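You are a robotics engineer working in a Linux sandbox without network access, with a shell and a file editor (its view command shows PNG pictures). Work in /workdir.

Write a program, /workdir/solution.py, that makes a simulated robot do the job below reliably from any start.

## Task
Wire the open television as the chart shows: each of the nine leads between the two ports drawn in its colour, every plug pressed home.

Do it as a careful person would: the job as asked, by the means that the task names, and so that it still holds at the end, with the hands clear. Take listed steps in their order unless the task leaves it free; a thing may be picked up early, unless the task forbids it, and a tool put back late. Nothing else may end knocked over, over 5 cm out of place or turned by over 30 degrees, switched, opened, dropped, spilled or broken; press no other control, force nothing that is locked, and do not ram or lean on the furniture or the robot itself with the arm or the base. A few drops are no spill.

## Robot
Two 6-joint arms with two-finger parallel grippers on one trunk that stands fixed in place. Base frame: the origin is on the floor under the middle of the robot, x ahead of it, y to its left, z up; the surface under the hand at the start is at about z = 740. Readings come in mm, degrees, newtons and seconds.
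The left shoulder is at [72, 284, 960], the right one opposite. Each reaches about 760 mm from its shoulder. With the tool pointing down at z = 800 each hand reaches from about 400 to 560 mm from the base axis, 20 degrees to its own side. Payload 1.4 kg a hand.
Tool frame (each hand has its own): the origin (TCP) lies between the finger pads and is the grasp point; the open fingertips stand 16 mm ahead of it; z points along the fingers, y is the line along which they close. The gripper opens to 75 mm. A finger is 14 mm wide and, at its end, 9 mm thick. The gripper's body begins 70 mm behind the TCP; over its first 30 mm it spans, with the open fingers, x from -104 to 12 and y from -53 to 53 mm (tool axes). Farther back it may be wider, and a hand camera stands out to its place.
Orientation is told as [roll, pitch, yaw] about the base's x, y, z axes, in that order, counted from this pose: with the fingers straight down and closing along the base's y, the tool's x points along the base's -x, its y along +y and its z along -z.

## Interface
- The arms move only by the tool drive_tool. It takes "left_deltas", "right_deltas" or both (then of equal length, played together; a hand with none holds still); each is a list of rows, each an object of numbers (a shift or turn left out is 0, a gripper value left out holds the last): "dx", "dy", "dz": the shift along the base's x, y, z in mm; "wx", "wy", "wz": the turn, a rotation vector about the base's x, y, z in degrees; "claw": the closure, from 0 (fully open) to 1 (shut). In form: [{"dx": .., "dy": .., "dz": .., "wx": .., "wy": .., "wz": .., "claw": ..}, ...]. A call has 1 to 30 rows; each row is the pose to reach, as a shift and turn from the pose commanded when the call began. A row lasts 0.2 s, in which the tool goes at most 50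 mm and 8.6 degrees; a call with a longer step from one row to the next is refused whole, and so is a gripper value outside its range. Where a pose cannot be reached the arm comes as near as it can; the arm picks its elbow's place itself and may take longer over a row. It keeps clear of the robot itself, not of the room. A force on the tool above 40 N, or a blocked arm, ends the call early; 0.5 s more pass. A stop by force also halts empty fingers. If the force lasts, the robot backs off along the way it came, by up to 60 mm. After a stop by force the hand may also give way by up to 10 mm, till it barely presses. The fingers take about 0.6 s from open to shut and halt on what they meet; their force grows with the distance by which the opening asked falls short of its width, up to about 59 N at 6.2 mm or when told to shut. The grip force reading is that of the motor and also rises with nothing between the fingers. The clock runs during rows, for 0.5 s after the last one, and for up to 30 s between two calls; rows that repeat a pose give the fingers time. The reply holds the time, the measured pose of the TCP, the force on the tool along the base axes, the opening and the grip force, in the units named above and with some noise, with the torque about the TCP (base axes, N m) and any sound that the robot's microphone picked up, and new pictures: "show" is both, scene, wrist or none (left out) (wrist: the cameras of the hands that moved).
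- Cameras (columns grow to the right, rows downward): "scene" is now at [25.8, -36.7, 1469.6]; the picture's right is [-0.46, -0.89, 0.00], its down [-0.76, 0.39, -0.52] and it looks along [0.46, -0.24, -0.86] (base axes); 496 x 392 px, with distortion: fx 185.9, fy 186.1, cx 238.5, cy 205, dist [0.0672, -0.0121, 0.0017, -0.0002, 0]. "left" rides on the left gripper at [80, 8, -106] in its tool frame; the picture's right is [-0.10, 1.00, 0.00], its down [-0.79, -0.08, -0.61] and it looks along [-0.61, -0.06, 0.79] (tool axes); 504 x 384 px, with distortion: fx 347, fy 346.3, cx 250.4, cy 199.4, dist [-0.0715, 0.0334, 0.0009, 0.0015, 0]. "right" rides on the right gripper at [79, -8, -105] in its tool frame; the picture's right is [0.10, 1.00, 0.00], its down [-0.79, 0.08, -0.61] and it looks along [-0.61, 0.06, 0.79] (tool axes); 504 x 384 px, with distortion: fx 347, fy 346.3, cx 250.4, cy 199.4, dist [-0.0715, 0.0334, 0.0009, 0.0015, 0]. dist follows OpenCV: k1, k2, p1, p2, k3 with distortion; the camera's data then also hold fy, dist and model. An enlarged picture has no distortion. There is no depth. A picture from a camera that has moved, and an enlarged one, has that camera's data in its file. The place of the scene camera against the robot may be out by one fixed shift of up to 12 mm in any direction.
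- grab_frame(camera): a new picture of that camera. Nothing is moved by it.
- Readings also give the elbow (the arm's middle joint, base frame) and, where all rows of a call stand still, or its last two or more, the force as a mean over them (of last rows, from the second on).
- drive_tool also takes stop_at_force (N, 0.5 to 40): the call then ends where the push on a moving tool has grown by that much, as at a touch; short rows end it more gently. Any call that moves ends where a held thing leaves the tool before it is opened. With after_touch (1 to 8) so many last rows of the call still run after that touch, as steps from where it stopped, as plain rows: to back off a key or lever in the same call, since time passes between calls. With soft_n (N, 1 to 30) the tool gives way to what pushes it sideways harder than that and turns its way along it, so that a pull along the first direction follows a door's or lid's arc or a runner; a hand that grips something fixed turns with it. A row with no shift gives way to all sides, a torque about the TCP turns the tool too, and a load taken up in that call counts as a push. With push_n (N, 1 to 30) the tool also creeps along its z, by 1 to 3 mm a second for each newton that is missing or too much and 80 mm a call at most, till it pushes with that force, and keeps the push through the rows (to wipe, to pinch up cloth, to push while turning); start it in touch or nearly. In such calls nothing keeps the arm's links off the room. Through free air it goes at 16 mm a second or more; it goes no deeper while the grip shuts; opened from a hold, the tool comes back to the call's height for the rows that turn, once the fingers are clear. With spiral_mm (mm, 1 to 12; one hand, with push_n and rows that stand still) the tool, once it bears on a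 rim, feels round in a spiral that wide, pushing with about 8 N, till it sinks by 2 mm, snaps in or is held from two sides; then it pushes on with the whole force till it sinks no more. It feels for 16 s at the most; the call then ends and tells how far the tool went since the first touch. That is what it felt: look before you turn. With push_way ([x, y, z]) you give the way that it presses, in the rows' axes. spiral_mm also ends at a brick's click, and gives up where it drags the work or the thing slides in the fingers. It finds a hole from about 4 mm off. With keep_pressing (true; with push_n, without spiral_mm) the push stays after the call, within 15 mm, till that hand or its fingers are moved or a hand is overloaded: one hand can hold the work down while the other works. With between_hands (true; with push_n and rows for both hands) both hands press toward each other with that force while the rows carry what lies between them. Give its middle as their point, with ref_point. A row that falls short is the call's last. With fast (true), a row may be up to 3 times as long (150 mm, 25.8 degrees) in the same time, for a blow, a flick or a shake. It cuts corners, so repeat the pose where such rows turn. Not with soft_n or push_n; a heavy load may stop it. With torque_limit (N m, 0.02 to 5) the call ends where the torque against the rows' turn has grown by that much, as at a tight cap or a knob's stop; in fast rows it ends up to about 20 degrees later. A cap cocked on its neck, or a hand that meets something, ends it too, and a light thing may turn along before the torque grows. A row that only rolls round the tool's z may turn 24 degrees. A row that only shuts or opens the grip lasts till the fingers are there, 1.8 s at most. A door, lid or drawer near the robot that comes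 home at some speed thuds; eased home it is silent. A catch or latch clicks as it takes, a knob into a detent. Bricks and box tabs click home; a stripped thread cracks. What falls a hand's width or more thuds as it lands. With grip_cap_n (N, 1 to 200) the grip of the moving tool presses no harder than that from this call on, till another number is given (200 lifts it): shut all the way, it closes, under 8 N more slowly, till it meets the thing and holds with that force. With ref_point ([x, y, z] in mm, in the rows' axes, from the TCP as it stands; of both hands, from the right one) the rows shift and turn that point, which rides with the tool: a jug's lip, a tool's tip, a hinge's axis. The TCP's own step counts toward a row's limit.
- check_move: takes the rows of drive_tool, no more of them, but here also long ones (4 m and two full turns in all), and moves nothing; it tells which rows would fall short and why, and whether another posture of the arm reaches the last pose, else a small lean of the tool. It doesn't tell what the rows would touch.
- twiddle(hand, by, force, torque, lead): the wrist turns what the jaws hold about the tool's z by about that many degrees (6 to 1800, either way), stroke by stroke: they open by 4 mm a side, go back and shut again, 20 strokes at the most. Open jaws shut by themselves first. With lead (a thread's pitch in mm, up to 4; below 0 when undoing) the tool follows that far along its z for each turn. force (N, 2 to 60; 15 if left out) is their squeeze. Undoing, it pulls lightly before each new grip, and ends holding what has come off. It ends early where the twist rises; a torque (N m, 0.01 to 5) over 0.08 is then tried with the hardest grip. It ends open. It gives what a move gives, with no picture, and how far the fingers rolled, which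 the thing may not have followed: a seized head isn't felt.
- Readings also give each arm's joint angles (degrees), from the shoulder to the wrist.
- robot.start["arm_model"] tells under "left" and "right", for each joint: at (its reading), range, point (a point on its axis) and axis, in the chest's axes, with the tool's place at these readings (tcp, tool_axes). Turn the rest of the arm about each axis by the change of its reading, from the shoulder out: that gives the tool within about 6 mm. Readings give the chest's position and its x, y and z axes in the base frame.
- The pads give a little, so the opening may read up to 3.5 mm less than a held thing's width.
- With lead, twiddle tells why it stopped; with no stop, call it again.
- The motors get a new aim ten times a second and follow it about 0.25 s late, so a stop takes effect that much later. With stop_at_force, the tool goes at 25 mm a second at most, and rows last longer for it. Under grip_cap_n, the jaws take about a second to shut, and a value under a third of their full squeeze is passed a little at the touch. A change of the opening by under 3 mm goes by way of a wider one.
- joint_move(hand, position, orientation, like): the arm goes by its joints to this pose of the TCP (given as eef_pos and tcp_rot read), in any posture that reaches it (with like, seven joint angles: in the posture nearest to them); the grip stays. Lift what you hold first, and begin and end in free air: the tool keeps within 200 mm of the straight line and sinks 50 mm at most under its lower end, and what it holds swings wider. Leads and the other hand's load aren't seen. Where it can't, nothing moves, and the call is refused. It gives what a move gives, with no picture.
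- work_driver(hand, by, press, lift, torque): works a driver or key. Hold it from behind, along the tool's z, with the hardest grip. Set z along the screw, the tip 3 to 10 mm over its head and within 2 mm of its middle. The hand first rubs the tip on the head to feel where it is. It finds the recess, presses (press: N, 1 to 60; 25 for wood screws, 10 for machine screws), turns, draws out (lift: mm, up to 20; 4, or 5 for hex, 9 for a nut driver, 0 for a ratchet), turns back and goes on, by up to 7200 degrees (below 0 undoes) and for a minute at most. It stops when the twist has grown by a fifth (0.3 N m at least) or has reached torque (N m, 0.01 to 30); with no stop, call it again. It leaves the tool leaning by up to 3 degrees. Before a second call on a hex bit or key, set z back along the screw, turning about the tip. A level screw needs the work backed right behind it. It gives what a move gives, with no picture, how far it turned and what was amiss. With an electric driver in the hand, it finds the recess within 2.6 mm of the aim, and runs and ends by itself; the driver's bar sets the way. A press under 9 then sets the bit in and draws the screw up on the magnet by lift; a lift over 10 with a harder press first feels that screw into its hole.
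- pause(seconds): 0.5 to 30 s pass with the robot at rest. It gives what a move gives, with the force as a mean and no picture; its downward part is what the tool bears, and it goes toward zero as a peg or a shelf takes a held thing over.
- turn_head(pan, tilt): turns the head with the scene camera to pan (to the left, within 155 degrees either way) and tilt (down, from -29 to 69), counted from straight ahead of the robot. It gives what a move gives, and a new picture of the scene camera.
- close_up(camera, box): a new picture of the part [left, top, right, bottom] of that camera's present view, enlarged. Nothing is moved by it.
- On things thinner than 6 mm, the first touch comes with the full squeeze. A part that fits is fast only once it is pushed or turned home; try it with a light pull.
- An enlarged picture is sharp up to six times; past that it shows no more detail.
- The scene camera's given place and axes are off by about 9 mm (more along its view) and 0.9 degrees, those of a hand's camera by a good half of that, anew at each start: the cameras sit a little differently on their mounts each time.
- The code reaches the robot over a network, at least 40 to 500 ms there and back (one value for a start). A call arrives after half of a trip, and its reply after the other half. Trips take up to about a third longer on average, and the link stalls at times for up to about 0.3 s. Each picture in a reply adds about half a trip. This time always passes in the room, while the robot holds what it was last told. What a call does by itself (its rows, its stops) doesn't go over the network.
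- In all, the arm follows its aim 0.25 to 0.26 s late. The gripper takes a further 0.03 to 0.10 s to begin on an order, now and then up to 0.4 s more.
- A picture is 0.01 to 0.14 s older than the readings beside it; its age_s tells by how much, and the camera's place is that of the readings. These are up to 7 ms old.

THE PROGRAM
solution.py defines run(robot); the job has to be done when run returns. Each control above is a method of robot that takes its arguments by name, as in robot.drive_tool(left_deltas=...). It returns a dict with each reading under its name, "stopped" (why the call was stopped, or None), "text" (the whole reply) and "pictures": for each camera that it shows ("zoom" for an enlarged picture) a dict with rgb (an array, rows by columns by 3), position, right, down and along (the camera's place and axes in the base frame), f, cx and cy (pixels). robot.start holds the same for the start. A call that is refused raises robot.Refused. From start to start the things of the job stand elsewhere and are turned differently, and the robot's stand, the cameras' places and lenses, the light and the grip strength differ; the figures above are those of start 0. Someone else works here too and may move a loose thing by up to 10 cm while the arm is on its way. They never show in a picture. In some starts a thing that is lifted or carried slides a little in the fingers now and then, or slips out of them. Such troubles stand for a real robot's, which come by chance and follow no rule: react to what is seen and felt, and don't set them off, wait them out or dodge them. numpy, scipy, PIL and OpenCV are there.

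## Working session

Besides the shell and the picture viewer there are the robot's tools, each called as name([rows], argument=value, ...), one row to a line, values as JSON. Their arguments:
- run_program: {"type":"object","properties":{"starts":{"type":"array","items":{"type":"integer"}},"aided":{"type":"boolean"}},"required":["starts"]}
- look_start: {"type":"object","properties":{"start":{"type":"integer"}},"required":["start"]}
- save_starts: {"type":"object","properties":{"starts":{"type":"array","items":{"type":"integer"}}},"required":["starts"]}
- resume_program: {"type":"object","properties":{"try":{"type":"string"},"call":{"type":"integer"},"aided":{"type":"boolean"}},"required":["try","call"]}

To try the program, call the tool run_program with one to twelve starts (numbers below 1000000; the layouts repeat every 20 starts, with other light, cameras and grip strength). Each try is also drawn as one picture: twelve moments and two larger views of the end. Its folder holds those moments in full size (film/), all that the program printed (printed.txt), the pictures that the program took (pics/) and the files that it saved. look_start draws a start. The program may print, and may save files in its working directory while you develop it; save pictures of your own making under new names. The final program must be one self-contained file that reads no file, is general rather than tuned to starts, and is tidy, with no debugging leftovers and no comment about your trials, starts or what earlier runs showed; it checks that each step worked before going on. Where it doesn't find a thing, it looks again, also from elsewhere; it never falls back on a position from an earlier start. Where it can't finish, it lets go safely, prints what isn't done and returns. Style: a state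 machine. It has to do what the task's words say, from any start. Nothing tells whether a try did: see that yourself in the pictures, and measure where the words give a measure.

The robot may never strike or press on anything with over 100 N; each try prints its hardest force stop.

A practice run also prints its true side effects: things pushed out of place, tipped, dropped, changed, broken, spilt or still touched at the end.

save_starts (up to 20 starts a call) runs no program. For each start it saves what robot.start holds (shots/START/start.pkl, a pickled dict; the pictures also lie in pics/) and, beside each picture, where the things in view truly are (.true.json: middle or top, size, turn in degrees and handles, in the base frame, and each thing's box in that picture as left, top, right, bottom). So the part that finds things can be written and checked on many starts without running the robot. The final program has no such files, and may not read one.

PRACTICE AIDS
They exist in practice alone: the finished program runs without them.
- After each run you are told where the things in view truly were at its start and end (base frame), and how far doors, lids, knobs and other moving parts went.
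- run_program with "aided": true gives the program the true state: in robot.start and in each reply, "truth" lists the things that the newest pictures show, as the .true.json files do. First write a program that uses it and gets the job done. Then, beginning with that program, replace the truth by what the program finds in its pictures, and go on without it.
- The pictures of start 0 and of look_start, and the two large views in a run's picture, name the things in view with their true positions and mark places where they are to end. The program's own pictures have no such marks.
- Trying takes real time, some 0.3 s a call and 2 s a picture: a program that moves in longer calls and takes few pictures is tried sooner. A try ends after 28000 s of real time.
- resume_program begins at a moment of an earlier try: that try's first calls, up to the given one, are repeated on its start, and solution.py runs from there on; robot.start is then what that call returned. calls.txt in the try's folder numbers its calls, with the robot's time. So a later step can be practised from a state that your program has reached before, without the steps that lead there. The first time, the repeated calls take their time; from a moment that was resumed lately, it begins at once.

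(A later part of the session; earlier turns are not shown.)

```bash
cd /workdir/dev; cat p5*.py p8*.py
```

```text
# ---------------------------------------------------------------- moving and looking

DEAD_BAND = np.array([0.25, -0.45, 0.45, -0.35, 0.32, 0.32])  # how far friction holds each joint off its aim
STIFFNESS = np.array([1.4, 1.4, 1.4, 0.175, 0.175, 0.175])  # of the joints, in N m a degree
FELL_SHORT = re.compile(r"(\w+) hand out of reach.*?row (\d+).*?short by ([\d.]+) mm and ([\d.]+) deg")
PARKED = {"left": [100, 580, 1000], "right": [100, -600, 1000]}
SHAKE = np.array([2.6, -2.3, 2.0, -1.7, 1.4, -1.1, 0.8, -0.5, 0.2, 0])


class Setback(Exception):
    """A step that didn't work."""


def box_round(pic, points, most=6.0):
    """The part of a picture, in its proportions, that holds these points."""
    uv = pic.project(points)
    low, high = uv.min(0), uv.max(0)
    half = pic.size / 2 * np.clip(((high - low) / pic.size).max(), 1 / most, 1)
    centre = np.clip((low + high) / 2, half, pic.size - half)
    return np.r_[centre - half, centre + half]


class Rig:
    """The robot, its latest readings, and the pose of its base in the set's frame."""

    def __init__(self, robot):
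        self.robot, self.reply, self.base = robot, robot.start, np.eye(4)
        self.camera = Picture(self.reply["pictures"]["scene"])
        self.left, self.right = Arm(self, "left"), Arm(self, "right")
        self.sounds = Counter()

    def call(self, control, **arguments):
        try:
            reply = getattr(self.robot, control)(**arguments)
        except self.robot.Refused as refusal:
            raise Setback(f"{control} was refused ({refusal})") from refusal
        if "clock" in reply:
            self.reply = reply
        for sounds in re.findall(r"heard:(.*)", reply["text"]):
            self.sounds.update(re.findall(r"\w+", sounds))
        return reply

    def picture(self, camera, box=None):
        """A new picture, enlarged if a box is given, with its camera as the robot reads it."""
        if box is None:
            return Picture(self.call("grab_frame", camera=camera)["pictures"][camera])
        return Picture(self.call("close_up", camera=camera, box=[int(round(v)) for v in box])["pictures"]["zoom"])

    def turn_head(self, pan, tilt):
        self.camera = Picture(self.call("turn_head", pan=pan, tilt=tilt)["pictures"]["scene"])

    def look(self, points=None):
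        """A picture of the head's camera in the set's frame, enlarged round the points if any are given."""
        pic = self.picture("scene", None if points is None else box_round(self.camera, apply(inv(self.base), points)))
        pic.T = self.base @ pic.T
        return pic

    def tracks(self, goals, pace):
        """For each arm the rows that lead through its poses, in step with the other's and so many mm long at most."""
        tracks = {arm: [arm.aim] for arm in goals}
        for poses in zip(*goals.values()):
            legs = [arm.between(tracks[arm][-1], arm.as_read(T)) for arm, T in zip(goals, poses)]
            steps = [inv(leg(k)) @ leg(k + 0.1) for leg in legs for k in np.arange(10) / 10]
            count = int(10 * max(max(norm(T[:3, 3]) / pace, norm(turn_of(T[:3, :3])) / 7.5) for T in steps)) + 1
            for arm, leg in zip(goals, legs):
                tracks[arm] += [leg(k / count) for k in range(1, count + 1)]
        return {arm: track[1:] for arm, track in tracks.items()}

    def follow(self, tracks, opening=None):
        """Commands one row for each pose, given as the arm reads it."""
        for first in range(0, max(map(len, tracks.values())), 30):
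            batches = {arm: track[first:first + 30] for arm, track in tracks.items()}
            reply = self.call("drive_tool", **{f"{arm.name}_deltas": arm.rows(batch, opening) for arm, batch in batches.items()})
            short = FELL_SHORT.search(reply["text"])
            for arm, batch in batches.items():
                arm.aim = batch[int(short[2]) - 1] if short else batch[-1]
                if reply["stopped"] or short and short[1] == arm.name and (float(short[3]) > 5 or float(short[4]) > 3):
                    arm.aim = arm.read()
                log("  drive", arm, len(batch), None, reply)
            if reply["stopped"]:
                raise Setback(f"a move was stopped ({reply['stopped']})")
            if short and any(norm((arm.aim - track[-1])[:3, 3]) > 25 for arm, track in tracks.items()):
                raise Setback("a pose was out of reach")
            if short:
                return

    def move(self, goals, pace=40.0):
        self.follow(self.tracks(goals, pace))


class Arm:
    """One arm. Its poses are in the set's frame: the readings, corrected by what its camera saw last."""

    def __init__(self, rig, name):
        self.rig, self.name = rig, name
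        self.shift, self.tilt = np.zeros(3), np.eye(3)
        self.aim = self.read()
        self.held = None  # the pose of the plug between the fingers, in the tool frame
        self.camera = Picture(rig.reply["pictures"][name])
        self.told_mount = inv(self.read()) @ self.camera.T
        self.mount, self.mount_share = find_mount(self.camera, self.read(), self.get("grip_width"))

    def get(self, reading):
        return np.array(self.rig.reply[f"{self.name}_{reading}"], float)

    def read(self):
        return pose(self.get("eef_pos"), Rotation.from_euler("xyz", self.get("tcp_rot"), degrees=True).as_matrix() @ DOWN)

    def corrected(self, read):
        return self.rig.base @ pose(read[:3, 3] + self.shift, self.tilt @ read[:3, :3])

    def as_read(self, T):
        T = inv(self.rig.base) @ T
        return pose(T[:3, 3] - self.shift, self.tilt.T @ T[:3, :3])

    def tool(self):
        return self.corrected(self.read())

    def plug(self):
        return self.tool() @ self.held

    def holds(self):
        return self.held is not None and self.get("grip_width") > 2.5

    def look(self, points=None):
        """A picture of the hand's camera, enlarged round the points if any are given, with the hand masked."""
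        self.camera.T = self.tool() @ self.mount
        pic = self.rig.picture(self.name, None if points is None else box_round(self.camera, points))
        tool = self.corrected(pic.T @ inv(self.told_mount))
        pic.T = tool @ self.mount
        for side in (-1, 1):
            pic.hide(apply(tool, finger(side, self.get("grip_width"))), int(pic.f[0] / 170))
        pic.hide(apply(tool, PALM))
        return pic

    def correct(self, motion):
        """Takes it that the tool's true pose is this motion of the one believed so far."""
        true, read = inv(self.rig.base) @ motion @ self.tool(), self.read()
        self.shift, self.tilt = true[:3, 3] - read[:3, 3], true[:3, :3] @ read[:3, :3].T

    def sight_set(self, near=False):
        """Corrects the readings by a picture of the set; `near` if they were so corrected close by. Tells whether it fitted."""
        pic = self.look()
        if self.held is not None:
            pic.hide(apply(self.plug(), plug_parts(18)[0]), 2)
        for reach in (0, 20, 70, 130) if near else (20, 70, 130):
            T, share = locate_set(pic, np.eye(4), reach, leeway((20, 20, 15), (4, 4, 5)))
            step = (inv(T) @ self.tool() - self.tool())[:3, 3]
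            log("sight", self.name, reach, show(inv(self.tool()) @ inv(T) @ self.tool()), round(share, 2))
            if share > 0.7 or share > 0.55 and (norm(step) < 15 if near else abs(step[2]) < 30):
                self.correct(inv(T))
                return True
        return False

    def room(self, T):
        """How well the arm reaches a pose: below zero it is too near a joint's end or the robot's own body."""
        T = self.as_read(T)
        return min(joint_margin(self.name, T) - 4, (clearance(self.name, T) - 10) / 2)

    def eased(self, T):
        """The pose, leant away from the arm's foot or toward it as little as it takes to be within reach."""
        out = unit((T[:3, 3] - apply(self.rig.base, [60, 300 * SIDES[self.name], 0])) * [1, 1, 0])
        leant = [pose(T[:3, 3], turn(a * np.cross(out, UP)) @ T[:3, :3]) for a in sorted(range(-30, 61, 5), key=abs)]
        return max(leant, key=lambda T: min(self.room(T), 3))

    def pressing(self, T, point, force):
        """The aim with which a point of the tool, resting at the pose T, presses straight down with a force."""
        q = joints_for(self.name, self.as_read(T))
        if q is None:
            return lifted(T, -2 * force)
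        drops = [apply(self.corrected(pose_at(self.name, q + d)), point)[2] - apply(T, point)[2] for d in 0.01 * np.eye(6)]
        return self.corrected(pose_at(self.name, q - np.degrees(drops) * force / 10 / STIFFNESS))

    def rows(self, track, opening):
        steps = [np.r_[T[:3, 3] - self.aim[:3, 3], turn_of(T[:3, :3] @ self.aim[:3, :3].T)] for T in track]
        rows = [dict(zip(("dx", "dy", "dz", "wx", "wy", "wz"), map(float, step))) for step in steps]
        if opening is not None:
            rows[0]["claw"] = 1 - float(opening) / OPENING
        return rows

    def follow(self, track, opening=None):
        self.rig.follow({self: track}, opening)

    def between(self, start, goal):
        """The way from one pose as read to another with all joints turning evenly, as a function of 0 to 1."""
        a, b = joints_for(self.name, start), joints_for(self.name, goal)
        if a is None or b is None:
            return lambda k: blend(start, goal, k)
        b = np.clip(b, JOINT_LOW + 1, JOINT_HIGH - 1)
        return lambda k: pose_at(self.name, (1 - k) * a + k * b)

    def track(self, goals, pace):
        return self.rig.tracks({self: goals}, pace)[self]

    def move(self, *goals, pace=40.0, opening=None):
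        self.follow(self.track(goals, pace), opening)

    def shaken(self, read, strength):
        q = joints_for(self.name, read)
        return read if q is None else pose_at(self.name, q + strength * DEAD_BAND)

    def shake_to(self, goal, pace=20.0, opening=None):
        """Goes to a pose and works the joints' friction off by a dying shake."""
        track = self.track([goal], pace)
        self.follow(track + [self.shaken(track[-1], s) for s in SHAKE], opening)

    def settle(self, goal, tolerance=1.0, tries=3, pace=20.0, opening=None):
        """Goes to a pose in free air, and learns by how much the arm hangs off its aim there."""
        for _ in range(tries):
            self.shake_to(goal, pace, opening)
            miss = self.read()[:3, 3] - self.aim[:3, 3]
            self.aim = pose(miss * (1 if norm(miss) > 2.5 else 0.5)) @ self.aim
            spin = turn_of(self.read()[:3, :3] @ self.aim[:3, :3].T)
            self.aim[:3, :3] = turn(spin * (1 if norm(spin) > 1 else 0.5)) @ self.aim[:3, :3]
            if norm(miss) < tolerance:
                break

    def wiggle(self, poses):
        """Goes slowly through the poses, shaking the joints so that their friction doesn't lead the tool astray."""
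        track = [self.as_read(T) for T in poses]
        self.follow([self.shaken(T, (-1) ** k) for k, T in enumerate(track)] + track[-1:])

    def grip(self, opening):
        self.follow([self.aim], opening)
        return float(self.get("grip_width"))

    def park(self):
        """Goes to the side, where the arm is in the way neither of the other nor of the head's camera."""
        if norm(self.get("eef_pos") - PARKED[self.name]) > 50:
            self.aim = self.read()
            try:
                self.move(self.corrected(pose(PARKED[self.name], DOWN)))
            except Setback:
                self.rig.call("joint_move", hand=self.name, position=PARKED[self.name], orientation=[0, 0, 0])
                self.aim = self.read()
_call=Rig.call
def call(self,control,**k):
    _N[0]+=1;r=_call(self,control,**k)
    if 'truth' in r: _TRUTH[0]=r['truth']
    return r
Rig.call=call
```

```bash
cd /workdir/dev; cat p6*.py
```

```text
# ---------------------------------------------------------------- handling plugs
# The right hand holds a plug by its tongue, across the fingers; the left holds it by its body, along them.

PAD = np.array([0.0, 0.0, 12.5])  # where between the fingers a plug is held
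GRIP_POINT = np.array([0.0, 0.0, -18.0])  # where on a plug the left hand holds it
BY_TONGUE = pose([0, 0, 11], ry(-90))
REAR = np.array([0.0, 0.0, -PLUG_LENGTH])
TIP_CORNERS = lattice([-7.3, 7.3], [0], [FINGERTIP])
SPOTS = np.array([(76, -72, CHASSIS[4]), (78, -28, BOARD_Z)])  # free places on the set, where a plug is stood on its tip
LIFT = [(205, 60), (175, 120), (120, 185), (70, 235), (60, 275)]  # distance and height of the cable's held end
ARCH = [(53, 197, 15), (75, 182, 15), (112, 150, 18), (138, 95, 30)]  # the same, and the cable's rise there
TAUT = (155, 60)  # the same, while its other end is plugged in
APPROACH = [(50, 24, 5), (22, 5, 2), (8, 3, 1), (0, 3, 1)]  # at what distance a plug is looked for, how wide and how deep
AIMS = [(0, 0), (0, 0), (1.3, 0), (-1.3, 0), (0, 0.9), (0, -0.9), (0, 0)]  # how far beside a slot's middle each try aims
PRESS = 14.0
CARRY_HEIGHT = 90.0
FAR_SIDE = 310.0  # the hands keep on this side of the chart
DRAG_SAG = 10.5  # so far below the tray the fingers aim to slide it


def held_at(angle, grip=PAD):
    """A plug's pose in the left hand. At an angle of 0 it points along the fingers; above 0, toward the camera's side."""
    return pose(grip, ry(angle)) @ pose(-GRIP_POINT)


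def angle_of(held):
    return np.degrees(np.arctan2(held[0, 2], held[2, 2]))


def upright(held, socket, height):
    """The tool's pose that holds the plug straight down with its tip so high over a socket."""
    return pose(mouth(socket) + height * UP, DOWN) @ inv(held)


def round_plug(plug, reach):
    return apply(plug, lattice([0], [-reach - 13, reach + 13], [-PLUG_LENGTH - reach, reach]))


def ray_to(pic, plug):
    """The direction in which the picture's camera sees a plug, in the plug's axes."""
    return unit(BODY - apply(inv(plug), pic.eye))


def land(arm, goal, point, tolerance):
    """Lowers the tool to a pose, anew if the joints' friction has led a point of it aside by more than the tolerance."""
    for again in (True, True, False):
        arm.shake_to(goal, 4)
        miss = (apply(arm.tool(), point) - apply(goal, point)) * [1, 1, 0]
        log("   land", apply(arm.tool(), point) - apply(goal, point))
        if not again or (abs(miss[:2]) < tolerance).all():
            return
        arm.aim = pose(0.4 * miss @ arm.rig.base[:3, :3]) @ arm.aim
        arm.move(lifted(goal, 4))


def tongue_grasp(arm, plug):
    """The tool's pose for taking a lying plug by its tongue, with the fingertips on the floor."""
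    def leant(lean):
        T = plug_pose(apply(plug, [0, 0, 0.3]), heading(plug[:3, 2]), lean) @ pose(-PAD)
        return lifted(T, plug[2, 3] - PLUG_THICKNESS / 2 - apply(T, TIP_CORNERS)[:, 2].min())

    return max(map(leant, range(0, -30, -5)), key=lambda T: min(arm.room(T), arm.room(lifted(T, 50)), 2))


def pick_up(arm, lead, plug):
    """Takes a lying plug by its tongue. Gives the pose in which it lay."""
    grasp = tongue_grasp(arm, plug)
    arm.move(arm.eased(lifted(grasp, 130)), lifted(grasp, 55), opening=60)
    for reach, levels, swing, height in ((36, (-8, 0, 8), 18, 18), (6, (0,), 6, 9), (3, (0,), 6, None)):
        pic = arm.look(round_plug(plug, reach))
        shifts = lattice(span(reach, 1.5), span(reach, 1.5), levels)
        plug, share = fit_plug([pic], lead, turned(plug, BODY, rolls=span(swing, 6)), shifts, leeway((10, 10, 10), (3, 3, 3)))
        dbg_keep(arm, pic, "lying", lead, plug, share)
        if share < 0.4:
            raise Setback("its plug isn't where it was seen")
        plug = plug_pose(plug[:3, 3], heading(plug[:3, 2]), -90)
        grasp = tongue_grasp(arm, plug)
        if height:
            arm.settle(lifted(grasp, height), 1.2, 2, opening=lead.width + 5)
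    land(arm, lifted(grasp, -2), PAD, 1.0)
    if abs(arm.grip(0) - (lead.width - 4.2)) > 1.5:
        raise Setback("the fingers missed its tongue")
    held = inv(arm.tool()) @ plug
    log("picked", held[:3, 3], angle_of(held))
    arm.held = pose([held[0, 3], 0, 12.0], ry(angle_of(held)))
    return plug


def trailing(arm, other, yaw, distance, height, rise=0, swing=0):
    """The tool's pose that holds its plug this far and high from a point, with the cable rising toward that point."""
    return plug_pose(other + rz(yaw) @ [distance, 0, height], yaw + swing, rise - 90) @ pose(-REAR) @ inv(arm.held)


def way_up(arm, plug, other):
    """The tool's poses that lift a lead by a plug without dragging it, till its plug at the other point hangs free."""
    length = apply(plug, REAR) - other
    way = [trailing(arm, other, heading(length), min(distance, norm(length)), height) for distance, height in LIFT]
    return [arm.eased(T) for T in (lifted(arm.tool(), 20), *way)]


def spot_for(lead):
    """Where a lead's plug is stood: a white one doesn't show well on the bare chassis."""
    return SPOTS[int(lead.colour == "white")]


def over_spot(arm, spot, distance, height, rise):
    return max((trailing(arm, spot, yaw, distance, height, rise) for yaw in range(-90, -40, 5)), key=lambda T: min(arm.room(T), 2))


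def stand_plug(arm, lead):
    """Lowers the hanging plug onto its spot and bends the cable aside in an arch, so that it stands on its tip."""
    spot = spot_for(lead)
    arm.move(arm.eased(over_spot(arm, spot, 53, 260, 15)), pace=25)
    arm.sight_set()
    measure_held(arm, lead, [view_held(arm)], 2, span(40, 8), 1.0)
    arm.settle(over_spot(arm, spot, 53, 225, 15), 2, 2)
    arm.move(*[over_spot(arm, spot, *step) for step in ARCH], pace=10)


def fit_standing(pic, lead, plug, reach, floor):
    """Fits a plug that stands on its tip on a floor, turned any way, within a reach of the pose given."""
    sways = (span(10, 10), span(30, 10), span(30, 15)) if reach > 10 else ([0], span(10, 10), span(12, 12))
    shifts = lattice(span(reach, reach / 13), span(reach, reach / 13), [0])
    spread = leeway((6, 6, 6), (4, 5, 6), ray_to(pic, plug), 1.0)
    found, share = fit_plug([pic], lead, turned(plug, np.zeros(3), *sways), shifts, spread, (4, 4, 6))
    ray = found[:3, 3] - pic.eye
    return pose(ray * (floor + 0.3 - found[2, 3]) / ray[2]) @ found, share


def fit_fixed(pic, lead, plug, reach, depth):
    """Fits a plug that is held turned in a known way, within a reach and a depth of the pose given."""
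    levels = span(2 * depth, 10)
    shifts = lattice(span(reach, reach / 13), span(reach, reach / 13), levels) @ pic.T[:3, :3].T
    return fit_plug([pic], lead, [plug], shifts, leeway((6, 6, 6), (0.5, 0.5, 0.5), ray_to(pic, plug), depth, 4))


def sight_plug(arm, lead, plug, hold, stage, floor=None):
    """Goes to a stage of the approach that ends with a plug at the pose `hold` in the tool. Gives the plug's pose as seen."""
    distance, reach, depth = stage
    goal = backed(plug @ inv(hold), distance)
    if arm.room(goal) < -5:
        raise Setback("its plug is out of reach")
    arm.settle(goal, 1.5 if distance else 1.0, 2, 20 if distance else 5, opening=lead.width + 22)
    pic = arm.look(round_plug(plug, reach))
    found, share = fit_fixed(pic, lead, plug, reach, depth) if floor is None else fit_standing(pic, lead, plug, reach, floor)
    dbg_keep(arm, pic, "close", lead, found, share, plug)
    if share < (0.35 if floor is None else 0.42):
        raise Setback("its plug isn't where it should be")
    return found


def right_plug(left, right, lead, plug, angle):
    """Looks at the standing plug and rights it by its cable, till the left hand can take it. Gives its pose."""
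    for again in (True, True, False):
        plug = sight_plug(left, lead, plug, held_at(angle), APPROACH[0], spot_for(lead)[2])
        wrong = np.degrees(np.arctan2(plug[1, 2], -plug[2, 2])) - min(-15, angle - 17)
        log("   wrong", wrong)
        if not again or abs(wrong) < 11:
            return plug
        pull = np.clip(-wrong / 0.85, -25, 25)
        right.move(pose(pull * unit((right.plug() - plug)[:3, 3] * [1, 1, 0])) @ right.tool(), pace=8)
        plug = nudge(np.array([0, 0, 0, 0.85 * pull, 0, 0]), plug[:3, 3]) @ plug


def take_body(arm, lead, plug, angle, stages, floor=None):
    for stage in stages:
        plug = sight_plug(arm, lead, plug, held_at(angle), stage, floor)
    held = inv(arm.tool()) @ plug
    if abs(arm.grip(0) - (lead.width - 1.4)) > 1.2:
        raise Setback("the fingers missed its plug")
    arm.held = held_at(angle_of(held), apply(held, GRIP_POINT) * [1, 0, 1])


def take_tongue(arm, lead, plug):
    for stage in APPROACH:
        plug = sight_plug(arm, lead, plug, BY_TONGUE, stage)
    held = inv(arm.tool()) @ plug
    if abs(arm.grip(0) - (lead.width - 3.5)) > 2.5:
        raise Setback("the fingers missed its tongue")
    arm.held = pose(held[:3, 3] * [1, 0, 1], ry(angle_of(held)))


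def view_held(arm):
    """An enlarged picture of the held plug, in the tool frame."""
    pic = arm.look(round_plug(arm.plug(), 8))
    pic.T = arm.mount
    return pic


def measure_held(arm, lead, pics, slide, angles, depth, play=3.0):
    """Fits the held plug to pictures in the tool frame; it may have slid and turned by so much. Gives how well it fits."""
    ray = ray_to(pics[0], arm.held)
    across = arm.held[:3, :3] @ unit(np.cross(ray, [0, 1, 0]))
    shifts = np.array([a * across + [0, b, 0] for a in span(slide, 0.25) for b in span(1.5, 0.5)])
    spread = leeway((2, 1, 2), (0.7, play, 0.7), ray, depth)
    held, share = fit_plug(pics, lead, turned(arm.held, apply(inv(arm.held), PAD), tilts=angles), shifts, spread)
    dbg_keep(arm, pics[-1], "held", lead, held, share, arm.held)
    if share > 0.35:
        arm.held = held
    return share


def check_hold(arm, lead, pics):
    """Measures the held plug anew: near where it was, and farther off if it doesn't fit there."""
    if measure_held(arm, lead, pics, 3, span(4, 4), 0.7) < 0.55:
        measure_held(arm, lead, pics, 7, span(28, 4), 1.0)


def sight_mouth(arm, lead, socket):
    """Corrects the readings and the held plug's pose by an enlarged picture of the plug over its slot."""
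    pic = arm.look(np.vstack([mouth(socket) + lattice([-7, 7], [-13, 13], [0]), round_plug(arm.plug(), 3)]))
    in_hand = copy.deepcopy(pic)
    in_hand.T = arm.mount
    measure_held(arm, lead, [in_hand], 2.5, [0], 0.0, 0.3)
    for part in plug_parts(lead.width):
        pic.hide(apply(arm.plug(), part), 5)
    edges, ray = slot_edges(SOCKETS[[socket]], 0.5), unit(mouth(socket) - pic.eye)
    shifts = lattice(span(5, 0.25), span(5, 0.25), [0]) @ pic.T[:3, :3].T
    shifts -= np.outer(shifts @ ray, ray)
    start = pose(shifts[score_shifts(pic, np.eye(4), edges, shifts, 6, 1.0).argmax()])
    T, share = fit_edges([pic], edges, start, leeway((3, 3, 3), (0, 0, 0), ray), (8, 5, 4), mouth(socket), floor=0.1)
    dbg_keep(arm, pic, "slot", lead, T, share, arm.plug(), socket)
    if share > 0.45:
        arm.correct(inv(T))
    return share > 0.45


def room_at(arm, held, socket):
    """How well an arm that holds a plug like this can work at a socket."""
    seated = upright(held, socket, -TONGUE)
    return min(map(arm.room, [upright(held, socket, 18), seated, arm.pressing(seated, held[:3, 3], PRESS)]))


def best_angle(arm, socket, liked):
    """The angle to hold a plug at for a socket, with some play to both sides."""
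    def worth(angle):
        return min(3, *(room_at(arm, held_at(angle + play), socket) for play in (-5, 5))) - abs(angle - liked) / 15

    return max(range(-15, 46, 3), key=worth)


def press(arm, forces, resting):
    """Presses the held plug straight down from the pose in which it rests."""
    arm.move(*[arm.pressing(lifted(resting, -min(force / 2, TONGUE)), arm.held[:3, 3], force) for force in forces])
    log("   press", forces[-1], arm.plug()[2, 3], arm.rig.sounds["snap"])


def plug_in(arm, lead, socket):
    """Brings the held plug from over a socket home into it, which a snap tells."""
    sounds, depth = arm.rig.sounds, 1.0
    for aside in AIMS:
        snaps = sounds["snap"]
        arm.settle(upright(arm.held, socket, 4), 0.8, 2)
        if not sight_mouth(arm, lead, socket):
            arm.settle(upright(arm.held, socket, 9), 2, 1)
            arm.sight_set(near=True)
            sight_mouth(arm, lead, socket)
            arm.settle(upright(arm.held, socket, 4), 0.8, 2)
        land(arm, pose([*aside, 0]) @ upright(arm.held, socket, -depth), arm.held[:3, 3], (0.9, 0.6))
        resting = arm.corrected(arm.aim)
        press(arm, [1, 2, 3, 3], resting)
        touched = arm.plug()[2, 3]
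        press(arm, [5, 7, 9, 11, PRESS, PRESS, PRESS], resting)
        if sounds["snap"] == snaps and arm.plug()[2, 3] < touched - 2:
            press(arm, [17, 20, 22, 22, 22], resting)
        if sounds["snap"] > snaps:
            return
        press(arm, [8, 3, 2], resting)
        ray = unit(arm.plug()[:3, 3] - (arm.tool() @ arm.mount)[:3, 3])
        arm.held = inv(arm.tool()) @ pose(np.clip(-touched / ray[2], -5, 5) * ray) @ arm.plug()
        log("   MISS touched", touched, "now", arm.plug()[:3, 3] - mouth(socket))
        dbg_look(arm, "miss", lead, socket)
        arm.move(upright(arm.held, socket, 9), pace=10)
        check_hold(arm, lead, [view_held(arm)])
        if room_at(arm, arm.held, socket) < -3:
            break
        depth = 0.6
    raise Setback("its plug didn't go in")


def withdraw(arm, rise):
    """Opens the fingers a little, draws them back and lifts them."""
    arm.grip(min(arm.get("grip_width") + 17, OPENING))
    arm.held, clear = None, backed(arm.tool(), 25)
    arm.move(clear, arm.eased(lifted(clear, rise)), pace=20)


def let_go(arm):
    """Takes the load off a seated plug and lets go of it."""
    arm.wiggle([blend(arm.corrected(arm.aim), lifted(arm.tool(), -1), k) for k in (0.4, 0.7, 1, 1, 1)])
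    withdraw(arm, 100)


def beside(left, right, T, bearing):
    """The right tool's pose that keeps the cable taut from the left one's plug at the pose T.

    bearing: the heading from that plug, the cable's rise at the right hand, and its swing to the side.
    """
    return trailing(right, apply(T @ left.held, REAR) * [1, 1, 0], bearing[0], *TAUT, *bearing[1:])


def best_bearing(left, right, T, liked):
    """The bearing near the liked one at which the right hand has room beside the left one at the pose T."""
    choices = lattice(range(-115, -30, 15), range(0, 41, 10), range(-30, 31, 15))
    costs, best = abs(choices - liked) @ [0.03, 0.06, 0.04], (-np.inf, None)
    for cost, bearing in sorted(zip(costs, choices), key=lambda item: item[0]):
        if 4 - cost < best[0]:
            break
        tool = beside(left, right, T, bearing)
        room = min(4, right.room(tool), (apart(left.as_read(T), right.as_read(tool)) - 45) / 3, (FAR_SIDE - apply(tool, PALM)[:, 0].max()) / 5)
        if room - cost > best[0]:
            best = room - cost, bearing
    log("bearing", best[1], best[0])
    return best[1]


def ways_to(left, right, socket):
    """Both tools' poses that carry a lead over the others, till the left hand's plug is over a socket."""
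    start = lifted(left.tool(), CARRY_HEIGHT - left.plug()[2, 3])
    way = [left.eased(blend(start, upright(left.held, socket, CARRY_HEIGHT), k)) for k in np.linspace(0, 1, 4)]
    first = np.array([heading(right.plug()[:3, 2]), 20, 0])
    last = best_bearing(left, right, upright(left.held, socket, 0), np.array([-70, 20, 0]))
    bearings = [best_bearing(left, right, T, liked) for T, liked in zip(way, np.linspace(first, last, 4))] + [last]
    way.append(upright(left.held, socket, 25))
    return {left: way, right: [beside(left, right, T, bearing) for T, bearing in zip(way, bearings)]}


def meeting(left, right, anchor, holds, attempt):
    """The pose at which the hands pass a plug, within a cable's reach of a point; another one at each attempt.

    holds: the plug's pose in the left and in the right hand.
    """
    liked = np.array([-60 + 15 * (0, -1, 1)[attempt % 3], -25, 0, 0, 100 + 25 * (attempt % 2), 80])
    choices = lattice(range(-90, 0, 15), range(-55, -10, 10), range(-30, 31, 15), range(-45, 46, 15), [100, 125, 150], [80, 110])
    costs, best = abs(choices - liked) @ [0.025, 0.05, 0.1, 0.06, 0.03, 0.03], (-np.inf, None)
    for cost, (yaw, tilt, roll, twist, distance, height) in sorted(zip(costs, choices), key=lambda item: item[0]):
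        if 7 - cost < best[0]:
            break
        plug = pose(anchor + rz(yaw) @ [distance, 0, height], rz(yaw) @ rx(roll) @ ry(tilt) @ rz(twist) @ DOWN)
        tools = [plug @ inv(hold) for hold in holds]
        room = min(7, right.room(tools[1]))
        if room - cost > best[0]:
            room = min(room, left.room(tools[0]), left.room(backed(tools[0], 50)), right.room(backed(tools[1], 50)) + 3)
            if room - cost > best[0]:
                best = room - cost, plug
                dbg_note((yaw, tilt, roll, twist, distance, height, room))
    log("meeting", dbg_note())
    return best[1]


def cable_offset(arm, lead, place):
    """How far to the left of a place, and along its x axis, the hand's camera sees a lead's cable lie."""
    across = span(60, 1)
    profile = Map(arm.look(), level_grid(place, span(30, 1), across)).like(lead.colour).mean(0)
    log("cable", across[profile.argmax()], profile.max())
    if profile.max() < 0.25:
        raise Setback("the hand doesn't see the leads on the tray")
    return across[profile.argmax()]


def drag(arm, place, distance):
    """Sets the shut fingers down on the tray at a place and slides it along that place's x axis."""
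    arm.settle(place @ pose((FINGERTIP + 15) * UP, DOWN), 2, 1, opening=0)
    for _ in range(6):
        sag = (arm.read() - arm.aim)[2, 3]
        if abs(sag - DRAG_SAG) < 1.5:
            break
        arm.shake_to(lifted(arm.corrected(arm.aim), sag - DRAG_SAG - (10 if sag < 2.5 else 0)), 5)
    goal = arm.tool()[:3, 3] + distance * place[:3, 0]
    for _ in range(6):
        missing = (goal - arm.tool()[:3, 3]) @ place[:3, 0]
        log("   drag", missing, (arm.read() - arm.aim)[:3, 3], arm.get("force"))
        if missing * np.sign(distance) < 3 or norm((arm.read() - arm.aim)[:3, 3]) > 60:
            break
        arm.move(pose(np.clip(missing, -30, 30) * place[:3, 0]) @ arm.corrected(arm.aim), pace=5)
    arm.move(pose(arm.tool()[:3, 3] - DRAG_SAG * UP, place[:3, :3] @ DOWN), pace=8)
    arm.move(lifted(arm.tool(), 15), arm.eased(lifted(arm.tool(), 130)), pace=20)
```

```bash
cd /workdir/dev; cat p7*.py
```

```text
# ---------------------------------------------------------------- the job

VIEWS = [(0, 60), (-20, 52), (20, 52)]  # the head's pan and tilt
TRAY = np.array([(-130, -600, TRAY_Z), (340, -90, TRAY_Z)])  # corners between which the tray may stand
ON_SET = np.array([(-90, -280, TRAY_Z), (300, 240, TRAY_Z)])
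BENCH = np.array([(-160, -680, TRAY_Z), (400, 340, TRAY_Z)])
TRAY_PULL = 46.0
PATIENCE = 3  # so many setbacks with one lead, and the others come first
GIVE_UP = 6


class Job:
    """The state machine. Each state is a method that gives the next one; a setback leads to `recover`."""

    def __init__(self, robot):
        self.rig = Rig(robot)
        self.left, self.right = self.rig.left, self.rig.right
        self.leads, self.lead = [], None
        self.setbacks, self.failed = 0, None  # of the states that concern no single lead
        self.pops = 0  # so many of the pops heard are known to be of a certain plug
        self.tray, self.drawn, self.lay = TRAY, 0.0, {}
        self.chart = self.on_tray = self.plugs = self.way_up = None

    def run(self):
        state = self.survey
        while state is not None:
            log("STATE", state.__name__, self.lead and self.lead.colour, self.rig.reply["clock"])
            pops = self.rig.sounds["pop"]
            try:
                following = state()
            except Setback as setback:
                log("SETBACK", state.__name__, setback)
                dbg_over(self.rig)
                following = self.after(state, setback)
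            if following and self.rig.sounds["pop"] > pops and self.half_wired():
                log("SETBACK", state.__name__, "pop")
                dbg_over(self.rig)
                self.lead.seated.clear()
                self.pops += 1
                following = self.after(state, "its plug came out again")
            state = following
        self.report()

    def half_wired(self):
        return self.lead is not None and len(self.lead.seated) == 1 and (self.left.holds() or self.right.holds())

    def after(self, state, setback):
        """Counts a setback, and gives the state to go on with."""
        owner = self.lead or self
        owner.setbacks += 1
        if state != self.recover:
            self.failed = state
        if owner.setbacks > GIVE_UP + 2:
            print(f"Stopping: {setback}.")
            return None
        return self.recover

    def report(self):
        for lead in self.leads:
            if len(lead.seated) < 2:
                print(f"Not done: the {lead.colour} lead has {len(lead.seated)} of its 2 plugs in.")
        if not self.leads:
            print("Not done: no lead is wired.")
        elif all(len(lead.seated) == 2 for lead in self.leads):
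            print("All leads are wired.")

    # ------------------------------------------------------------ looking

    def views(self):
        """Parks the arms, turns the head to one view after another, and yields at each from which the set is found."""
        self.right.park()
        self.left.park()
        for pan, tilt in VIEWS:
            self.rig.turn_head(pan, tilt)
            T, share = find_set(self.rig.camera)
            log("set", pan, show(T), share)
            if share > 0.4:
                self.rig.base = inv(T)
                yield

    def seek(self, leads, corners):
        """Yields for each of these leads that lies between two corners both ends' scores and poses."""
        pic = self.rig.look(lattice(*zip(*corners)))
        pic.hide(self.chart)
        if corners[1, 1] < 0:
            pic.hide(SET_CORNERS)
        bench = map_bench(pic, *corners)
        for lead in leads:
            score, ends = find_lead(pic, bench, lead)
            log("found", lead.colour, round(score, 2), [np.r_[own, plug[:3, 3], heading(plug[:3, 2])] for own, plug in ends])
            if score > 1.15:
                yield lead, ends

    def far_plugs(self):
        """The places of the far plugs of the leads that lie on the tray, each with its x axis along the lead."""
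        for _ in self.views():
            for corners in (self.tray, TRAY):
                places = {}
                for lead, ends in self.seek(self.leads, corners):
                    near, far = sorted((apply(plug, BODY) for _, plug in ends), key=lambda body: body[0])
                    places[lead] = pose([*far[:2], TRAY_Z], rz(heading(far - near)))
                if len(places) > len(self.leads) / 2:
                    return places
        raise Setback("the leads aren't to be seen")

    def aim_right_hand(self):
        """Corrects the right hand's readings by a look at the set."""
        arm = self.right
        arm.move(arm.eased(pose([100, -150, 200], DOWN)), arm.eased(pose([80, -70, 150], DOWN)), opening=70)
        if not arm.sight_set():
            arm.move(arm.eased(pose([110, -10, 190], DOWN)))
            arm.sight_set()

    # ------------------------------------------------------------ before and after the wiring

    def survey(self):
        """Finds the set and reads the chart."""
        if not self.setbacks:
            self.left.move(pose([300, 250, 1000], DOWN))
        for _ in self.views():
            chart = find_chart(self.rig.look())
            self.chart = apply(chart, SET_CORNERS * 1.2)
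            pairs = read_chart(self.rig.look(self.chart), chart)
            if pairs:
                self.leads = [Lead(colour, sockets) for colour, sockets in pairs.items()]
                self.leads.sort(key=lambda lead: -mouth(lead.sockets[0]) @ [0.7, 1, 0])
                dbg_choose(self)
                return self.draw_tray
        raise Setback("the set or its chart isn't to be seen")

    def draw_tray(self):
        """Draws the tray nearer, so that the hand that takes the leads keeps clear of what stands behind it."""
        arm, plugs = self.right, self.far_plugs()
        self.lay = self.lay or plugs
        ends = np.array([plug[:3, 3] for plug in plugs.values()])
        self.tray = np.array([ends.min(0) - [300, 60, 0], np.minimum(ends.max(0) + [50, 60, 0], TRAY[1])])
        self.drawn = np.median([(inv(plugs[lead]) @ self.lay[lead])[0, 3] for lead in plugs if lead in self.lay])
        log("drawn", self.drawn)
        dbg_tray(self)
        if self.drawn > TRAY_PULL - 8 or self.setbacks > PATIENCE:
            return self.choose
        self.setbacks += self.on_tray is not None
        middle = ends.mean(0)
        lead = min((lead for lead in plugs if lead.colour != "white"), key=lambda lead: norm(plugs[lead][:3, 3] - middle))
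        pitch = min(norm((plugs[other] - plugs[lead])[:3, 3]) for other in plugs if other is not lead)
        place = plugs[lead] @ pose([-55, 0, 0])
        self.aim_right_hand()
        arm.move(*[arm.eased(place @ pose(height * UP, DOWN)) for height in (150, 75)])
        aside = cable_offset(arm, lead, place) + np.sign(apply(inv(place), middle)[1]) * pitch / 2
        drag(arm, place @ pose([0, aside, 0]), self.drawn - TRAY_PULL)
        self.on_tray = place @ pose([self.drawn - TRAY_PULL, aside, 0])
        return self.draw_tray

    def return_tray(self):
        """Slides the tray back."""
        arm = self.right
        if self.drawn > 20 and self.on_tray is not None and all(len(lead.seated) == 2 or dbg_skip(lead) for lead in self.leads):
            self.aim_right_hand()
            arm.move(arm.eased(self.on_tray @ pose(150 * UP, DOWN)))
            distance, self.drawn = self.drawn - 8, 0.0
            drag(arm, self.on_tray, distance)
        arm.park()
        dbg_over(self.rig)

    # ------------------------------------------------------------ one lead

    def choose(self):
        """Checks which plugs stand in their ports, and takes on the next lead."""
        for _ in self.views():
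            pic = self.rig.look(SET_CORNERS)
            pic.T = inv(locate_set(pic, np.eye(4), 0, leeway((5, 5, 4), (1, 1, 2)))[0]) @ pic.T
            dbg_stands(self, pic)
            seen = [(stands_in(pic, lead, socket), lead, socket) for lead in self.leads for socket in lead.seated]
            for rank, (share, lead, socket) in enumerate(sorted(seen, key=lambda item: item[0])):
                if share < (0.85 if rank < self.rig.sounds["pop"] - self.pops else 0.2):
                    log("SETBACK", "out", lead.colour, socket, share)
                    lead.seated.remove(socket)
            self.pops = self.rig.sounds["pop"]
            break
        waiting = [lead for lead in self.leads if len(lead.seated) < 2 and lead.setbacks < GIVE_UP]
        self.lead = min(waiting, key=lambda lead: lead.setbacks // PATIENCE, default=None)
        if self.lead is None:
            return self.return_tray
        return self.unplug if self.lead.seated else self.find

    def find(self):
        """Finds the lead, and the plug of it that the right hand reaches best."""
        arm = self.right
        for _ in self.views():
            for corners in (self.tray, TRAY, ON_SET, BENCH):
                for _, ends in self.seek([self.lead], corners):
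                    ends.sort(key=lambda end: (end[0] < 0.6, -arm.room(tongue_grasp(arm, end[1]))))
                    if ends[0][0] >= 0.6:
                        self.plugs = [plug for _, plug in ends]
                        return self.pick
        raise Setback("it isn't to be seen")

    def pick(self):
        """The right hand takes one plug by its tongue and lifts the lead."""
        arm, (plug, other) = self.right, self.plugs
        self.aim_right_hand()
        chord = apply(plug, BODY) - apply(other, BODY)
        if norm(chord) > CABLE + 5:
            plug = plug_pose(apply(plug, BODY), heading(chord), -90) @ pose(-BODY)
        plug = pick_up(arm, self.lead, plug)
        self.way_up = [arm.tool(), *way_up(arm, plug, apply(plug, BODY) - chord + BODY[2] * unit(chord))]
        arm.move(*self.way_up[1:], pace=25)
        return self.stand

    def stand(self):
        stand_plug(self.right, self.lead)
        dbg_truth(self.rig, self.lead, "standing")
        return self.take

    def come_over(self, goal):
        """Brings the open left hand from high above to 55 mm behind a pose, and corrects it by looks at the set."""
        arm = self.left
        arm.move(arm.eased(pose([40, 200, 200], DOWN)), arm.eased(pose([30, 110, 130]) @ goal), opening=50)
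        seen = arm.sight_set()
        arm.move(arm.eased(lifted(backed(goal, 55), 50)), backed(goal, 55), pace=25)
        if not arm.sight_set(near=seen) and not seen:
            raise Setback("the left hand doesn't see the set")

    def take(self):
        """The left hand takes the standing plug by its body."""
        left, lead, spot = self.left, self.lead, spot_for(self.lead)
        plug, angle = plug_pose(spot - [10, -3, 0], -90, -12), best_angle(left, lead.sockets[0], 18)
        log("angle", angle)
        self.come_over(plug @ inv(held_at(angle)))
        take_body(left, lead, right_plug(left, self.right, lead, plug, angle), angle, APPROACH[1:], spot[2])
        return self.carry

    def carry(self):
        """Both hands carry the lead to its first port."""
        left, right, lead = self.left, self.right, self.lead
        views = [view_held(left)]
        self.rig.move({arm: [lifted(arm.tool(), height)] for arm, height in ((left, 35), (right, 15))}, 15)
        check_hold(left, lead, [*views, view_held(left)])
        if room_at(left, left.held, lead.sockets[0]) < -2:
            raise Setback("its plug sits badly in the hand")
        self.rig.move(ways_to(left, right, lead.sockets[0]), 20)
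        return self.insert

    def insert(self):
        """The left hand presses its plug home and lets go."""
        arm, lead = self.left, self.lead
        socket = lead.sockets[len(lead.seated)]
        views = [view_held(arm)]
        for height in (17, 10):
            arm.settle(upright(arm.held, socket, height), 2, 1)
            arm.sight_set(near=height < 15)
        check_hold(arm, lead, [*views, view_held(arm)])
        plug_in(arm, lead, socket)
        lead.seated.append(socket)
        log("SEATED", lead.colour, socket)
        let_go(arm)
        return self.hand_over if len(lead.seated) == 1 else self.choose

    def hand_over(self):
        """The left hand takes hold of the plug that the right hand has kept."""
        left, right, lead = self.left, self.right, self.lead
        hold = held_at(best_angle(left, lead.sockets[1], 25))
        measure_held(right, lead, [view_held(right)], 2, span(24, 8), 1.0)
        plug = meeting(left, right, mouth(lead.sockets[0]), (hold, right.held), lead.setbacks)
        left.move(left.eased(lifted(backed(plug @ inv(hold), 100), 20)), opening=60)
        right.move(plug @ inv(right.held), pace=15)
        right.settle(plug @ inv(right.held), 3, 1)
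        right.sight_set()
        take_body(left, lead, right.plug(), angle_of(hold), APPROACH)
        check_hold(left, lead, [view_held(left)])
        return self.carry_on

    def carry_on(self):
        """The right hand lets go, and the left one carries the plug to the lead's second port."""
        left, right = self.left, self.right
        right.grip(40)
        right.held = None
        right.move(backed(right.tool(), 30), right.eased(lifted(backed(right.tool(), 90), 30)), pace=15)
        right.park()
        end = upright(left.held, self.lead.sockets[1], 25)
        left.move(*[left.eased(blend(left.tool(), lifted(end, 45), k)) for k in (0.5, 1)], end, pace=20)
        return self.insert

    # ------------------------------------------------------------ after a setback

    def recover(self):
        """Draws back each hand that holds nothing, and goes on from what is still held."""
        left, right, lead = self.left, self.right, self.lead
        for arm in (left, right):
            if not arm.holds():
                arm.held = None
                if apply(self.rig.base, arm.get("eef_pos"))[2] < 150:
                    withdraw(arm, 120)
                arm.aim = arm.read()
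        if lead is None:
            return self.failed
        if lead.setbacks >= GIVE_UP:
            return self.give_up
        return self.resume if right.holds() else self.give if left.holds() else self.choose

    def resume(self):
        """Goes on with the lead in the right hand alone."""
        left, right = self.left, self.right
        if left.holds():
            withdraw(left, 100)
        if self.lead.seated:
            return self.hand_over
        left.park()
        right.move(right.eased(lifted(right.tool(), 290 - right.tool()[2, 3])), pace=20)
        return self.stand

    def unplug(self):
        """Pulls out the one seated plug of a lead whose other plug was lost, to begin anew."""
        arm, lead = self.left, self.lead
        socket = lead.seated[0]
        angle = best_angle(arm, socket, 18)
        self.come_over(upright(held_at(angle), socket, -TONGUE))
        take_body(arm, lead, seated_plug(socket), angle, APPROACH)
        lead.seated.clear()
        self.pops += 1
        arm.move(lifted(arm.tool(), 40), pace=4)
        return self.give

    def give(self):
        """Passes the left hand's plug to the right hand."""
        left, right, lead = self.left, self.right, self.lead
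        anchor = mouth(lead.seated[0]) if lead.seated else np.array([60, 40, 140])
        left.move(left.eased(lifted(left.tool(), anchor[2] + 80 - left.plug()[2, 3])), pace=20)
        check_hold(left, lead, [view_held(left)])
        plug = meeting(left, right, anchor, (left.held, BY_TONGUE), lead.setbacks)
        left.settle(plug @ inv(left.held), 2, 1)
        right.move(right.eased(pose([100, -260, 220], DOWN)), right.eased(backed(plug @ inv(BY_TONGUE), 90)), opening=60)
        right.sight_set()
        take_tongue(right, lead, left.plug())
        return self.resume

    def give_up(self):
        """Lays the lead down, where it lay if it can, and lets go of it."""
        left, right, lead = self.left, self.right, self.lead
        if left.holds():
            withdraw(left, 120)
        if right.holds():
            if not lead.seated and self.way_up:
                right.move(right.eased(lifted(right.tool(), 290 - right.tool()[2, 3])), *self.way_up[::-1], pace=20)
            withdraw(right, 120)
        return self.choose


def run(robot):
    Job(robot).run()
```

```bash
cd /workdir/dev; cat sm.py; cat ms2.py; cat lg.sh; python sm.py 052 | cut -c1-420
```

```text
import glob,re,sys,collections
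T=collections.defaultdict(list)
for d in sorted(glob.glob(f'/workdir/runs/{sys.argv[1]}_start*')):
    s=d.split('start')[-1];o=[];last=None;n=0;col=None
    for l in open(d+'/log.txt'):
        m=re.match(r'  #(\d+)',l)
        if m: n=int(m[1])
        if l.startswith('STATE'):
            _,st,col,t=l.split();t=float(t)
            if last: T[last[0]].append(t-last[1])
            last=st,t
        if l.startswith('drawn'): o.append('d'+l.split()[1].split('.')[0])
        if l.startswith('SEATED'): o.append(col[:3]+l.split()[2])
        if 'MISS' in l: o.append('m')
        if l.startswith('SETBACK'):
            w=l.split();o.append(f"[{col[:3]} {w[1]} #{n} {' '.join(w[2:]).replace('its plug ','').replace('the fingers ','')[:26]}]")
    print(s,' '.join(o))
print({k:(len(v),round(sorted(v)[len(v)//2]),round(sum(v))) for k,v in T.items()})
import glob,re,sys,numpy as np
np.set_printoptions(precision=1,suppress=True,linewidth=170)
rows=[]
for run in sys.argv[1:]:
  for d in sorted(glob.glob(f'/workdir/runs/{run}_start*')):
    prev=st=None;k=0;cur=None
    for l in open(d+'/log.txt'):
        b=l.strip()
        if b.startswith('STATE'): prev=st;st=b.split()[1];k=0;col=b.split()[2]
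        if st!='insert': continue
        m=re.match(r'held (\d+) a (\S+)',b)
        if m: a=float(m[2])
        if b.startswith('land'): ld=[float(v) for v in b[5:].strip('[]').split()];P={}
        if b.startswith('press'): w=b.split();P[int(float(w[1]))]=float(w[2])
        if b.startswith(('MISS','SEATED')):
            rows.append([b[0]=='S',k,prev!='carry',a,*ld,P.get(3),P.get(14),P.get(22,np.nan),col=='white']);k+=1
R=np.array(rows,float);pc=lambda x:np.nanpercentile(x,[2,10,25,50,75,90,98])
ok=R[:,0]>0
print('ok n',ok.sum(),'touched',pc(R[ok,7]),'landz',pc(R[ok,6]),'landx',pc(R[ok,4]),'sink14',pc(R[ok,8]-R[ok,7]),'need22',np.isfinite(R[ok,9]).sum(), 'their sink',np.sort((R[:,8]-R[:,7])[ok&np.isfinite(R[:,9])]))
print('miss sink14',pc(R[~ok,8]-R[~ok,7]))
edges=[-20,-4,-3,-2.5,-2,-1.5,-1,-.5,0,.5,1,9]
for name,sel in (('first try, first plug',(R[:,1]==0)&(R[:,2]==0)),('first try, 2nd plug',(R[:,1]==0)&(R[:,2]==1)),('second try',R[:,1]==1)):
    print(name,' '.join(f"{a}:{(ok&sel&(R[:,7]>=a)&(R[:,7]<b)).sum()}/{(sel&(R[:,7]>=a)&(R[:,7]<b)).sum()}" for a,b in zip(edges,edges[1:])))
edges=[-20,0,8,14,20,26,50];sel=R[:,1]<2
print('alpha',' '.join(f"{a}:{(ok&sel&(R[:,3]>=a)&(R[:,3]<b)).sum()}/{(sel&(R[:,3]>=a)&(R[:,3]<b)).sum()}" for a,b in zip(edges,edges[1:])))
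#!/bin/bash
# lg.sh run pattern maxchars starts...
r=$1;p=$2;m=$3;shift 3
for s in "$@"; do echo "== $s"; grep -E "$p" /workdir/runs/${r}_start$s/log.txt | sed 's/array//g;s/np.float64//g;s/np.True_/T/g;s/moved None //;s/true None//' | sed -E 's/([0-9]\.[0-9]{2})[0-9]+/\1/g; s/\[ +/[/g; s/ +\]/]/g' | tr -s ' ' | cut -c1-${W:-130} | tr '\n' ';' | cut -c1-$m; echo; done
60 d0 d12 d31 d34 d37 d37 pin14 m m m m m m m [pin insert #295 didn't go in] [pin give #301 is out of reach] [pin give #310 isn't where it should be] [pin give #321 isn't where it should be] [pin give #334 is out of reach] [pin give #348 is out of reach] bro3 bro7 [whi pick #464 a pose was out of reach] [whi pick #473 a pose was out of reach] whi10 [whi hand_over #548 isn't where it should be] whi9 blu13 m blu16 m re
63 d0 d30 d40 pin14 pin17 bro3 m [bro insert #230 didn't go in] [bro give #247 missed its tongue] m m m bro7 whi10 whi9 blu13 blu16 red2 red6 pur12 [pur hand_over #697 pop] [pur resume #703 a move was stopped (stoppe] [pur pick #717 isn't where it was seen] [pur out #722 blue 13 0.0] [blu take #769 isn't where it should be] [blu take #786 isn't where it should be] [blu take #803 isn't where it should be] [blu take #8
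64 d0 d32 d44 pin14 m pin17 bro3 m bro7 m whi10 m m m m [whi insert #411 a pose was out of reach] [whi recover #414 a pose was out of reach] [whi recover #417 a pose was out of reach] [whi recover #420 a pose was out of reach] [whi recover #423 a pose was out of reach] [whi recover #426 a pose was out of reach] [whi recover #429 a pose was out of reach] [whi recover #432 a pose was out of reach] [whi recover #435 a p
65 d0 d13 d22 d30 d38 [pin take #97 the left hand doesn't see ] m pin14 pin17 bro3 bro7 m whi10 whi9 [blu take #441 isn't where it should be] blu13 m blu16 m red2 red6 m pur12 pur15
67 d0 d25 d35 d45 pin14 m m m pin17 bro3 bro7 [whi take #334 isn't where it should be] m m m whi10 [whi insert #445 a pose was out of reach] [whi give #456 a move was stopped (stoppe] m whi9 blu13 blu16 red2 red6 pur12 m pur15 yel1 yel5
68 
69 d0 d27 d42 m pin14 pin17 [bro take #182 a pose was out of reach] [bro take #195 a pose was out of reach] [bro take #210 a pose was out of reach] m bro3 bro7 m m m whi10 whi9 m blu13 blu16 red2 red6 m pur12 pur15 yel1 m m yel5
71 d0 d29 d43 pin14 m m m pin17 bro3 [bro insert #281 a pose was out of reach] [bro give #291 a move was stopped (stoppe] bro7 whi10 whi9 blu13 blu16 red2 m m red6 m pur12 pur15 yel1 m m m
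73 d0 d24 d34 d34 d34 d37 pin14 [pin hand_over #177 missed its plug] m pin17 bro3 m bro7 [whi pick #345 isn't where it was seen] [whi pick #357 isn't where it was seen] [whi pick #372 isn't where it was seen] blu13 blu16 red2 m red6 m pur12 pur15 yel1 yel5 ora8 m ora11 [ora out #902 yellow 5 0.65] [yel give #935 missed its tongue]
77 d0 d24 d35 d35 d35 d35 pin14 m m m pin17 bro3 [bro insert #331 a pose was out of reach] [bro give #349 missed its tongue] [bro give #368 missed its tongue] m bro7 whi10 [whi hand_over #505 isn't where it should be] m m m m m m m [whi insert #612 didn't go in] [whi hand_over #641 isn't where it should be] whi9 blu13 m blu16 red2 m m m m m m m [red insert #972 didn't go in] [red give #991 missed its tongue] [red giv
78 d0 d30 d45 pin14 [pin hand_over #116 isn't where it should be] m m m pin17 bro3 bro7 whi10 [whi insert #403 a pose was out of reach] [whi hand_over #432 isn't where it should be] [whi hand_over #452 missed its plug] [whi hand_over #471 missed its plug] [whi hand_over #485 isn't where it should be] m whi9 blu13 blu16 red2 m red6 pur12 pur15 yel1
79 d0 d24 d34 d43 m pin14 m m pin17 bro3 m bro7 whi10 whi9 blu13 blu16 [red take #540 missed its plug] [red take #560 isn't where it should be] m m m m m m m [red insert #702 didn't go in] [red take #722 isn't where it should be] [red take #743 isn't where it should be] [red take #762 isn't where it should be] pur12 pur15 m yel1
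{'survey': (12, 11, 127), 'draw_tray': (46, 50, 1877), 'choose': (81, 6, 589), 'find': (79, 3, 209), 'pick': (79, 38, 2850), 'stand': (90, 12, 1133), 'take': (87, 36, 2976), 'carry': (70, 8, 578), 'insert': (138, 33, 5651), 'hand_over': (82, 27, 2204), 'carry_on': (72, 13, 925), 'recover': (63, 4, 211), 'give': (21, 31, 592), 'give_up': (3, 14, 32), 'resume': (34, 8, 184), 'unplug': (2, 31, 61)}
```

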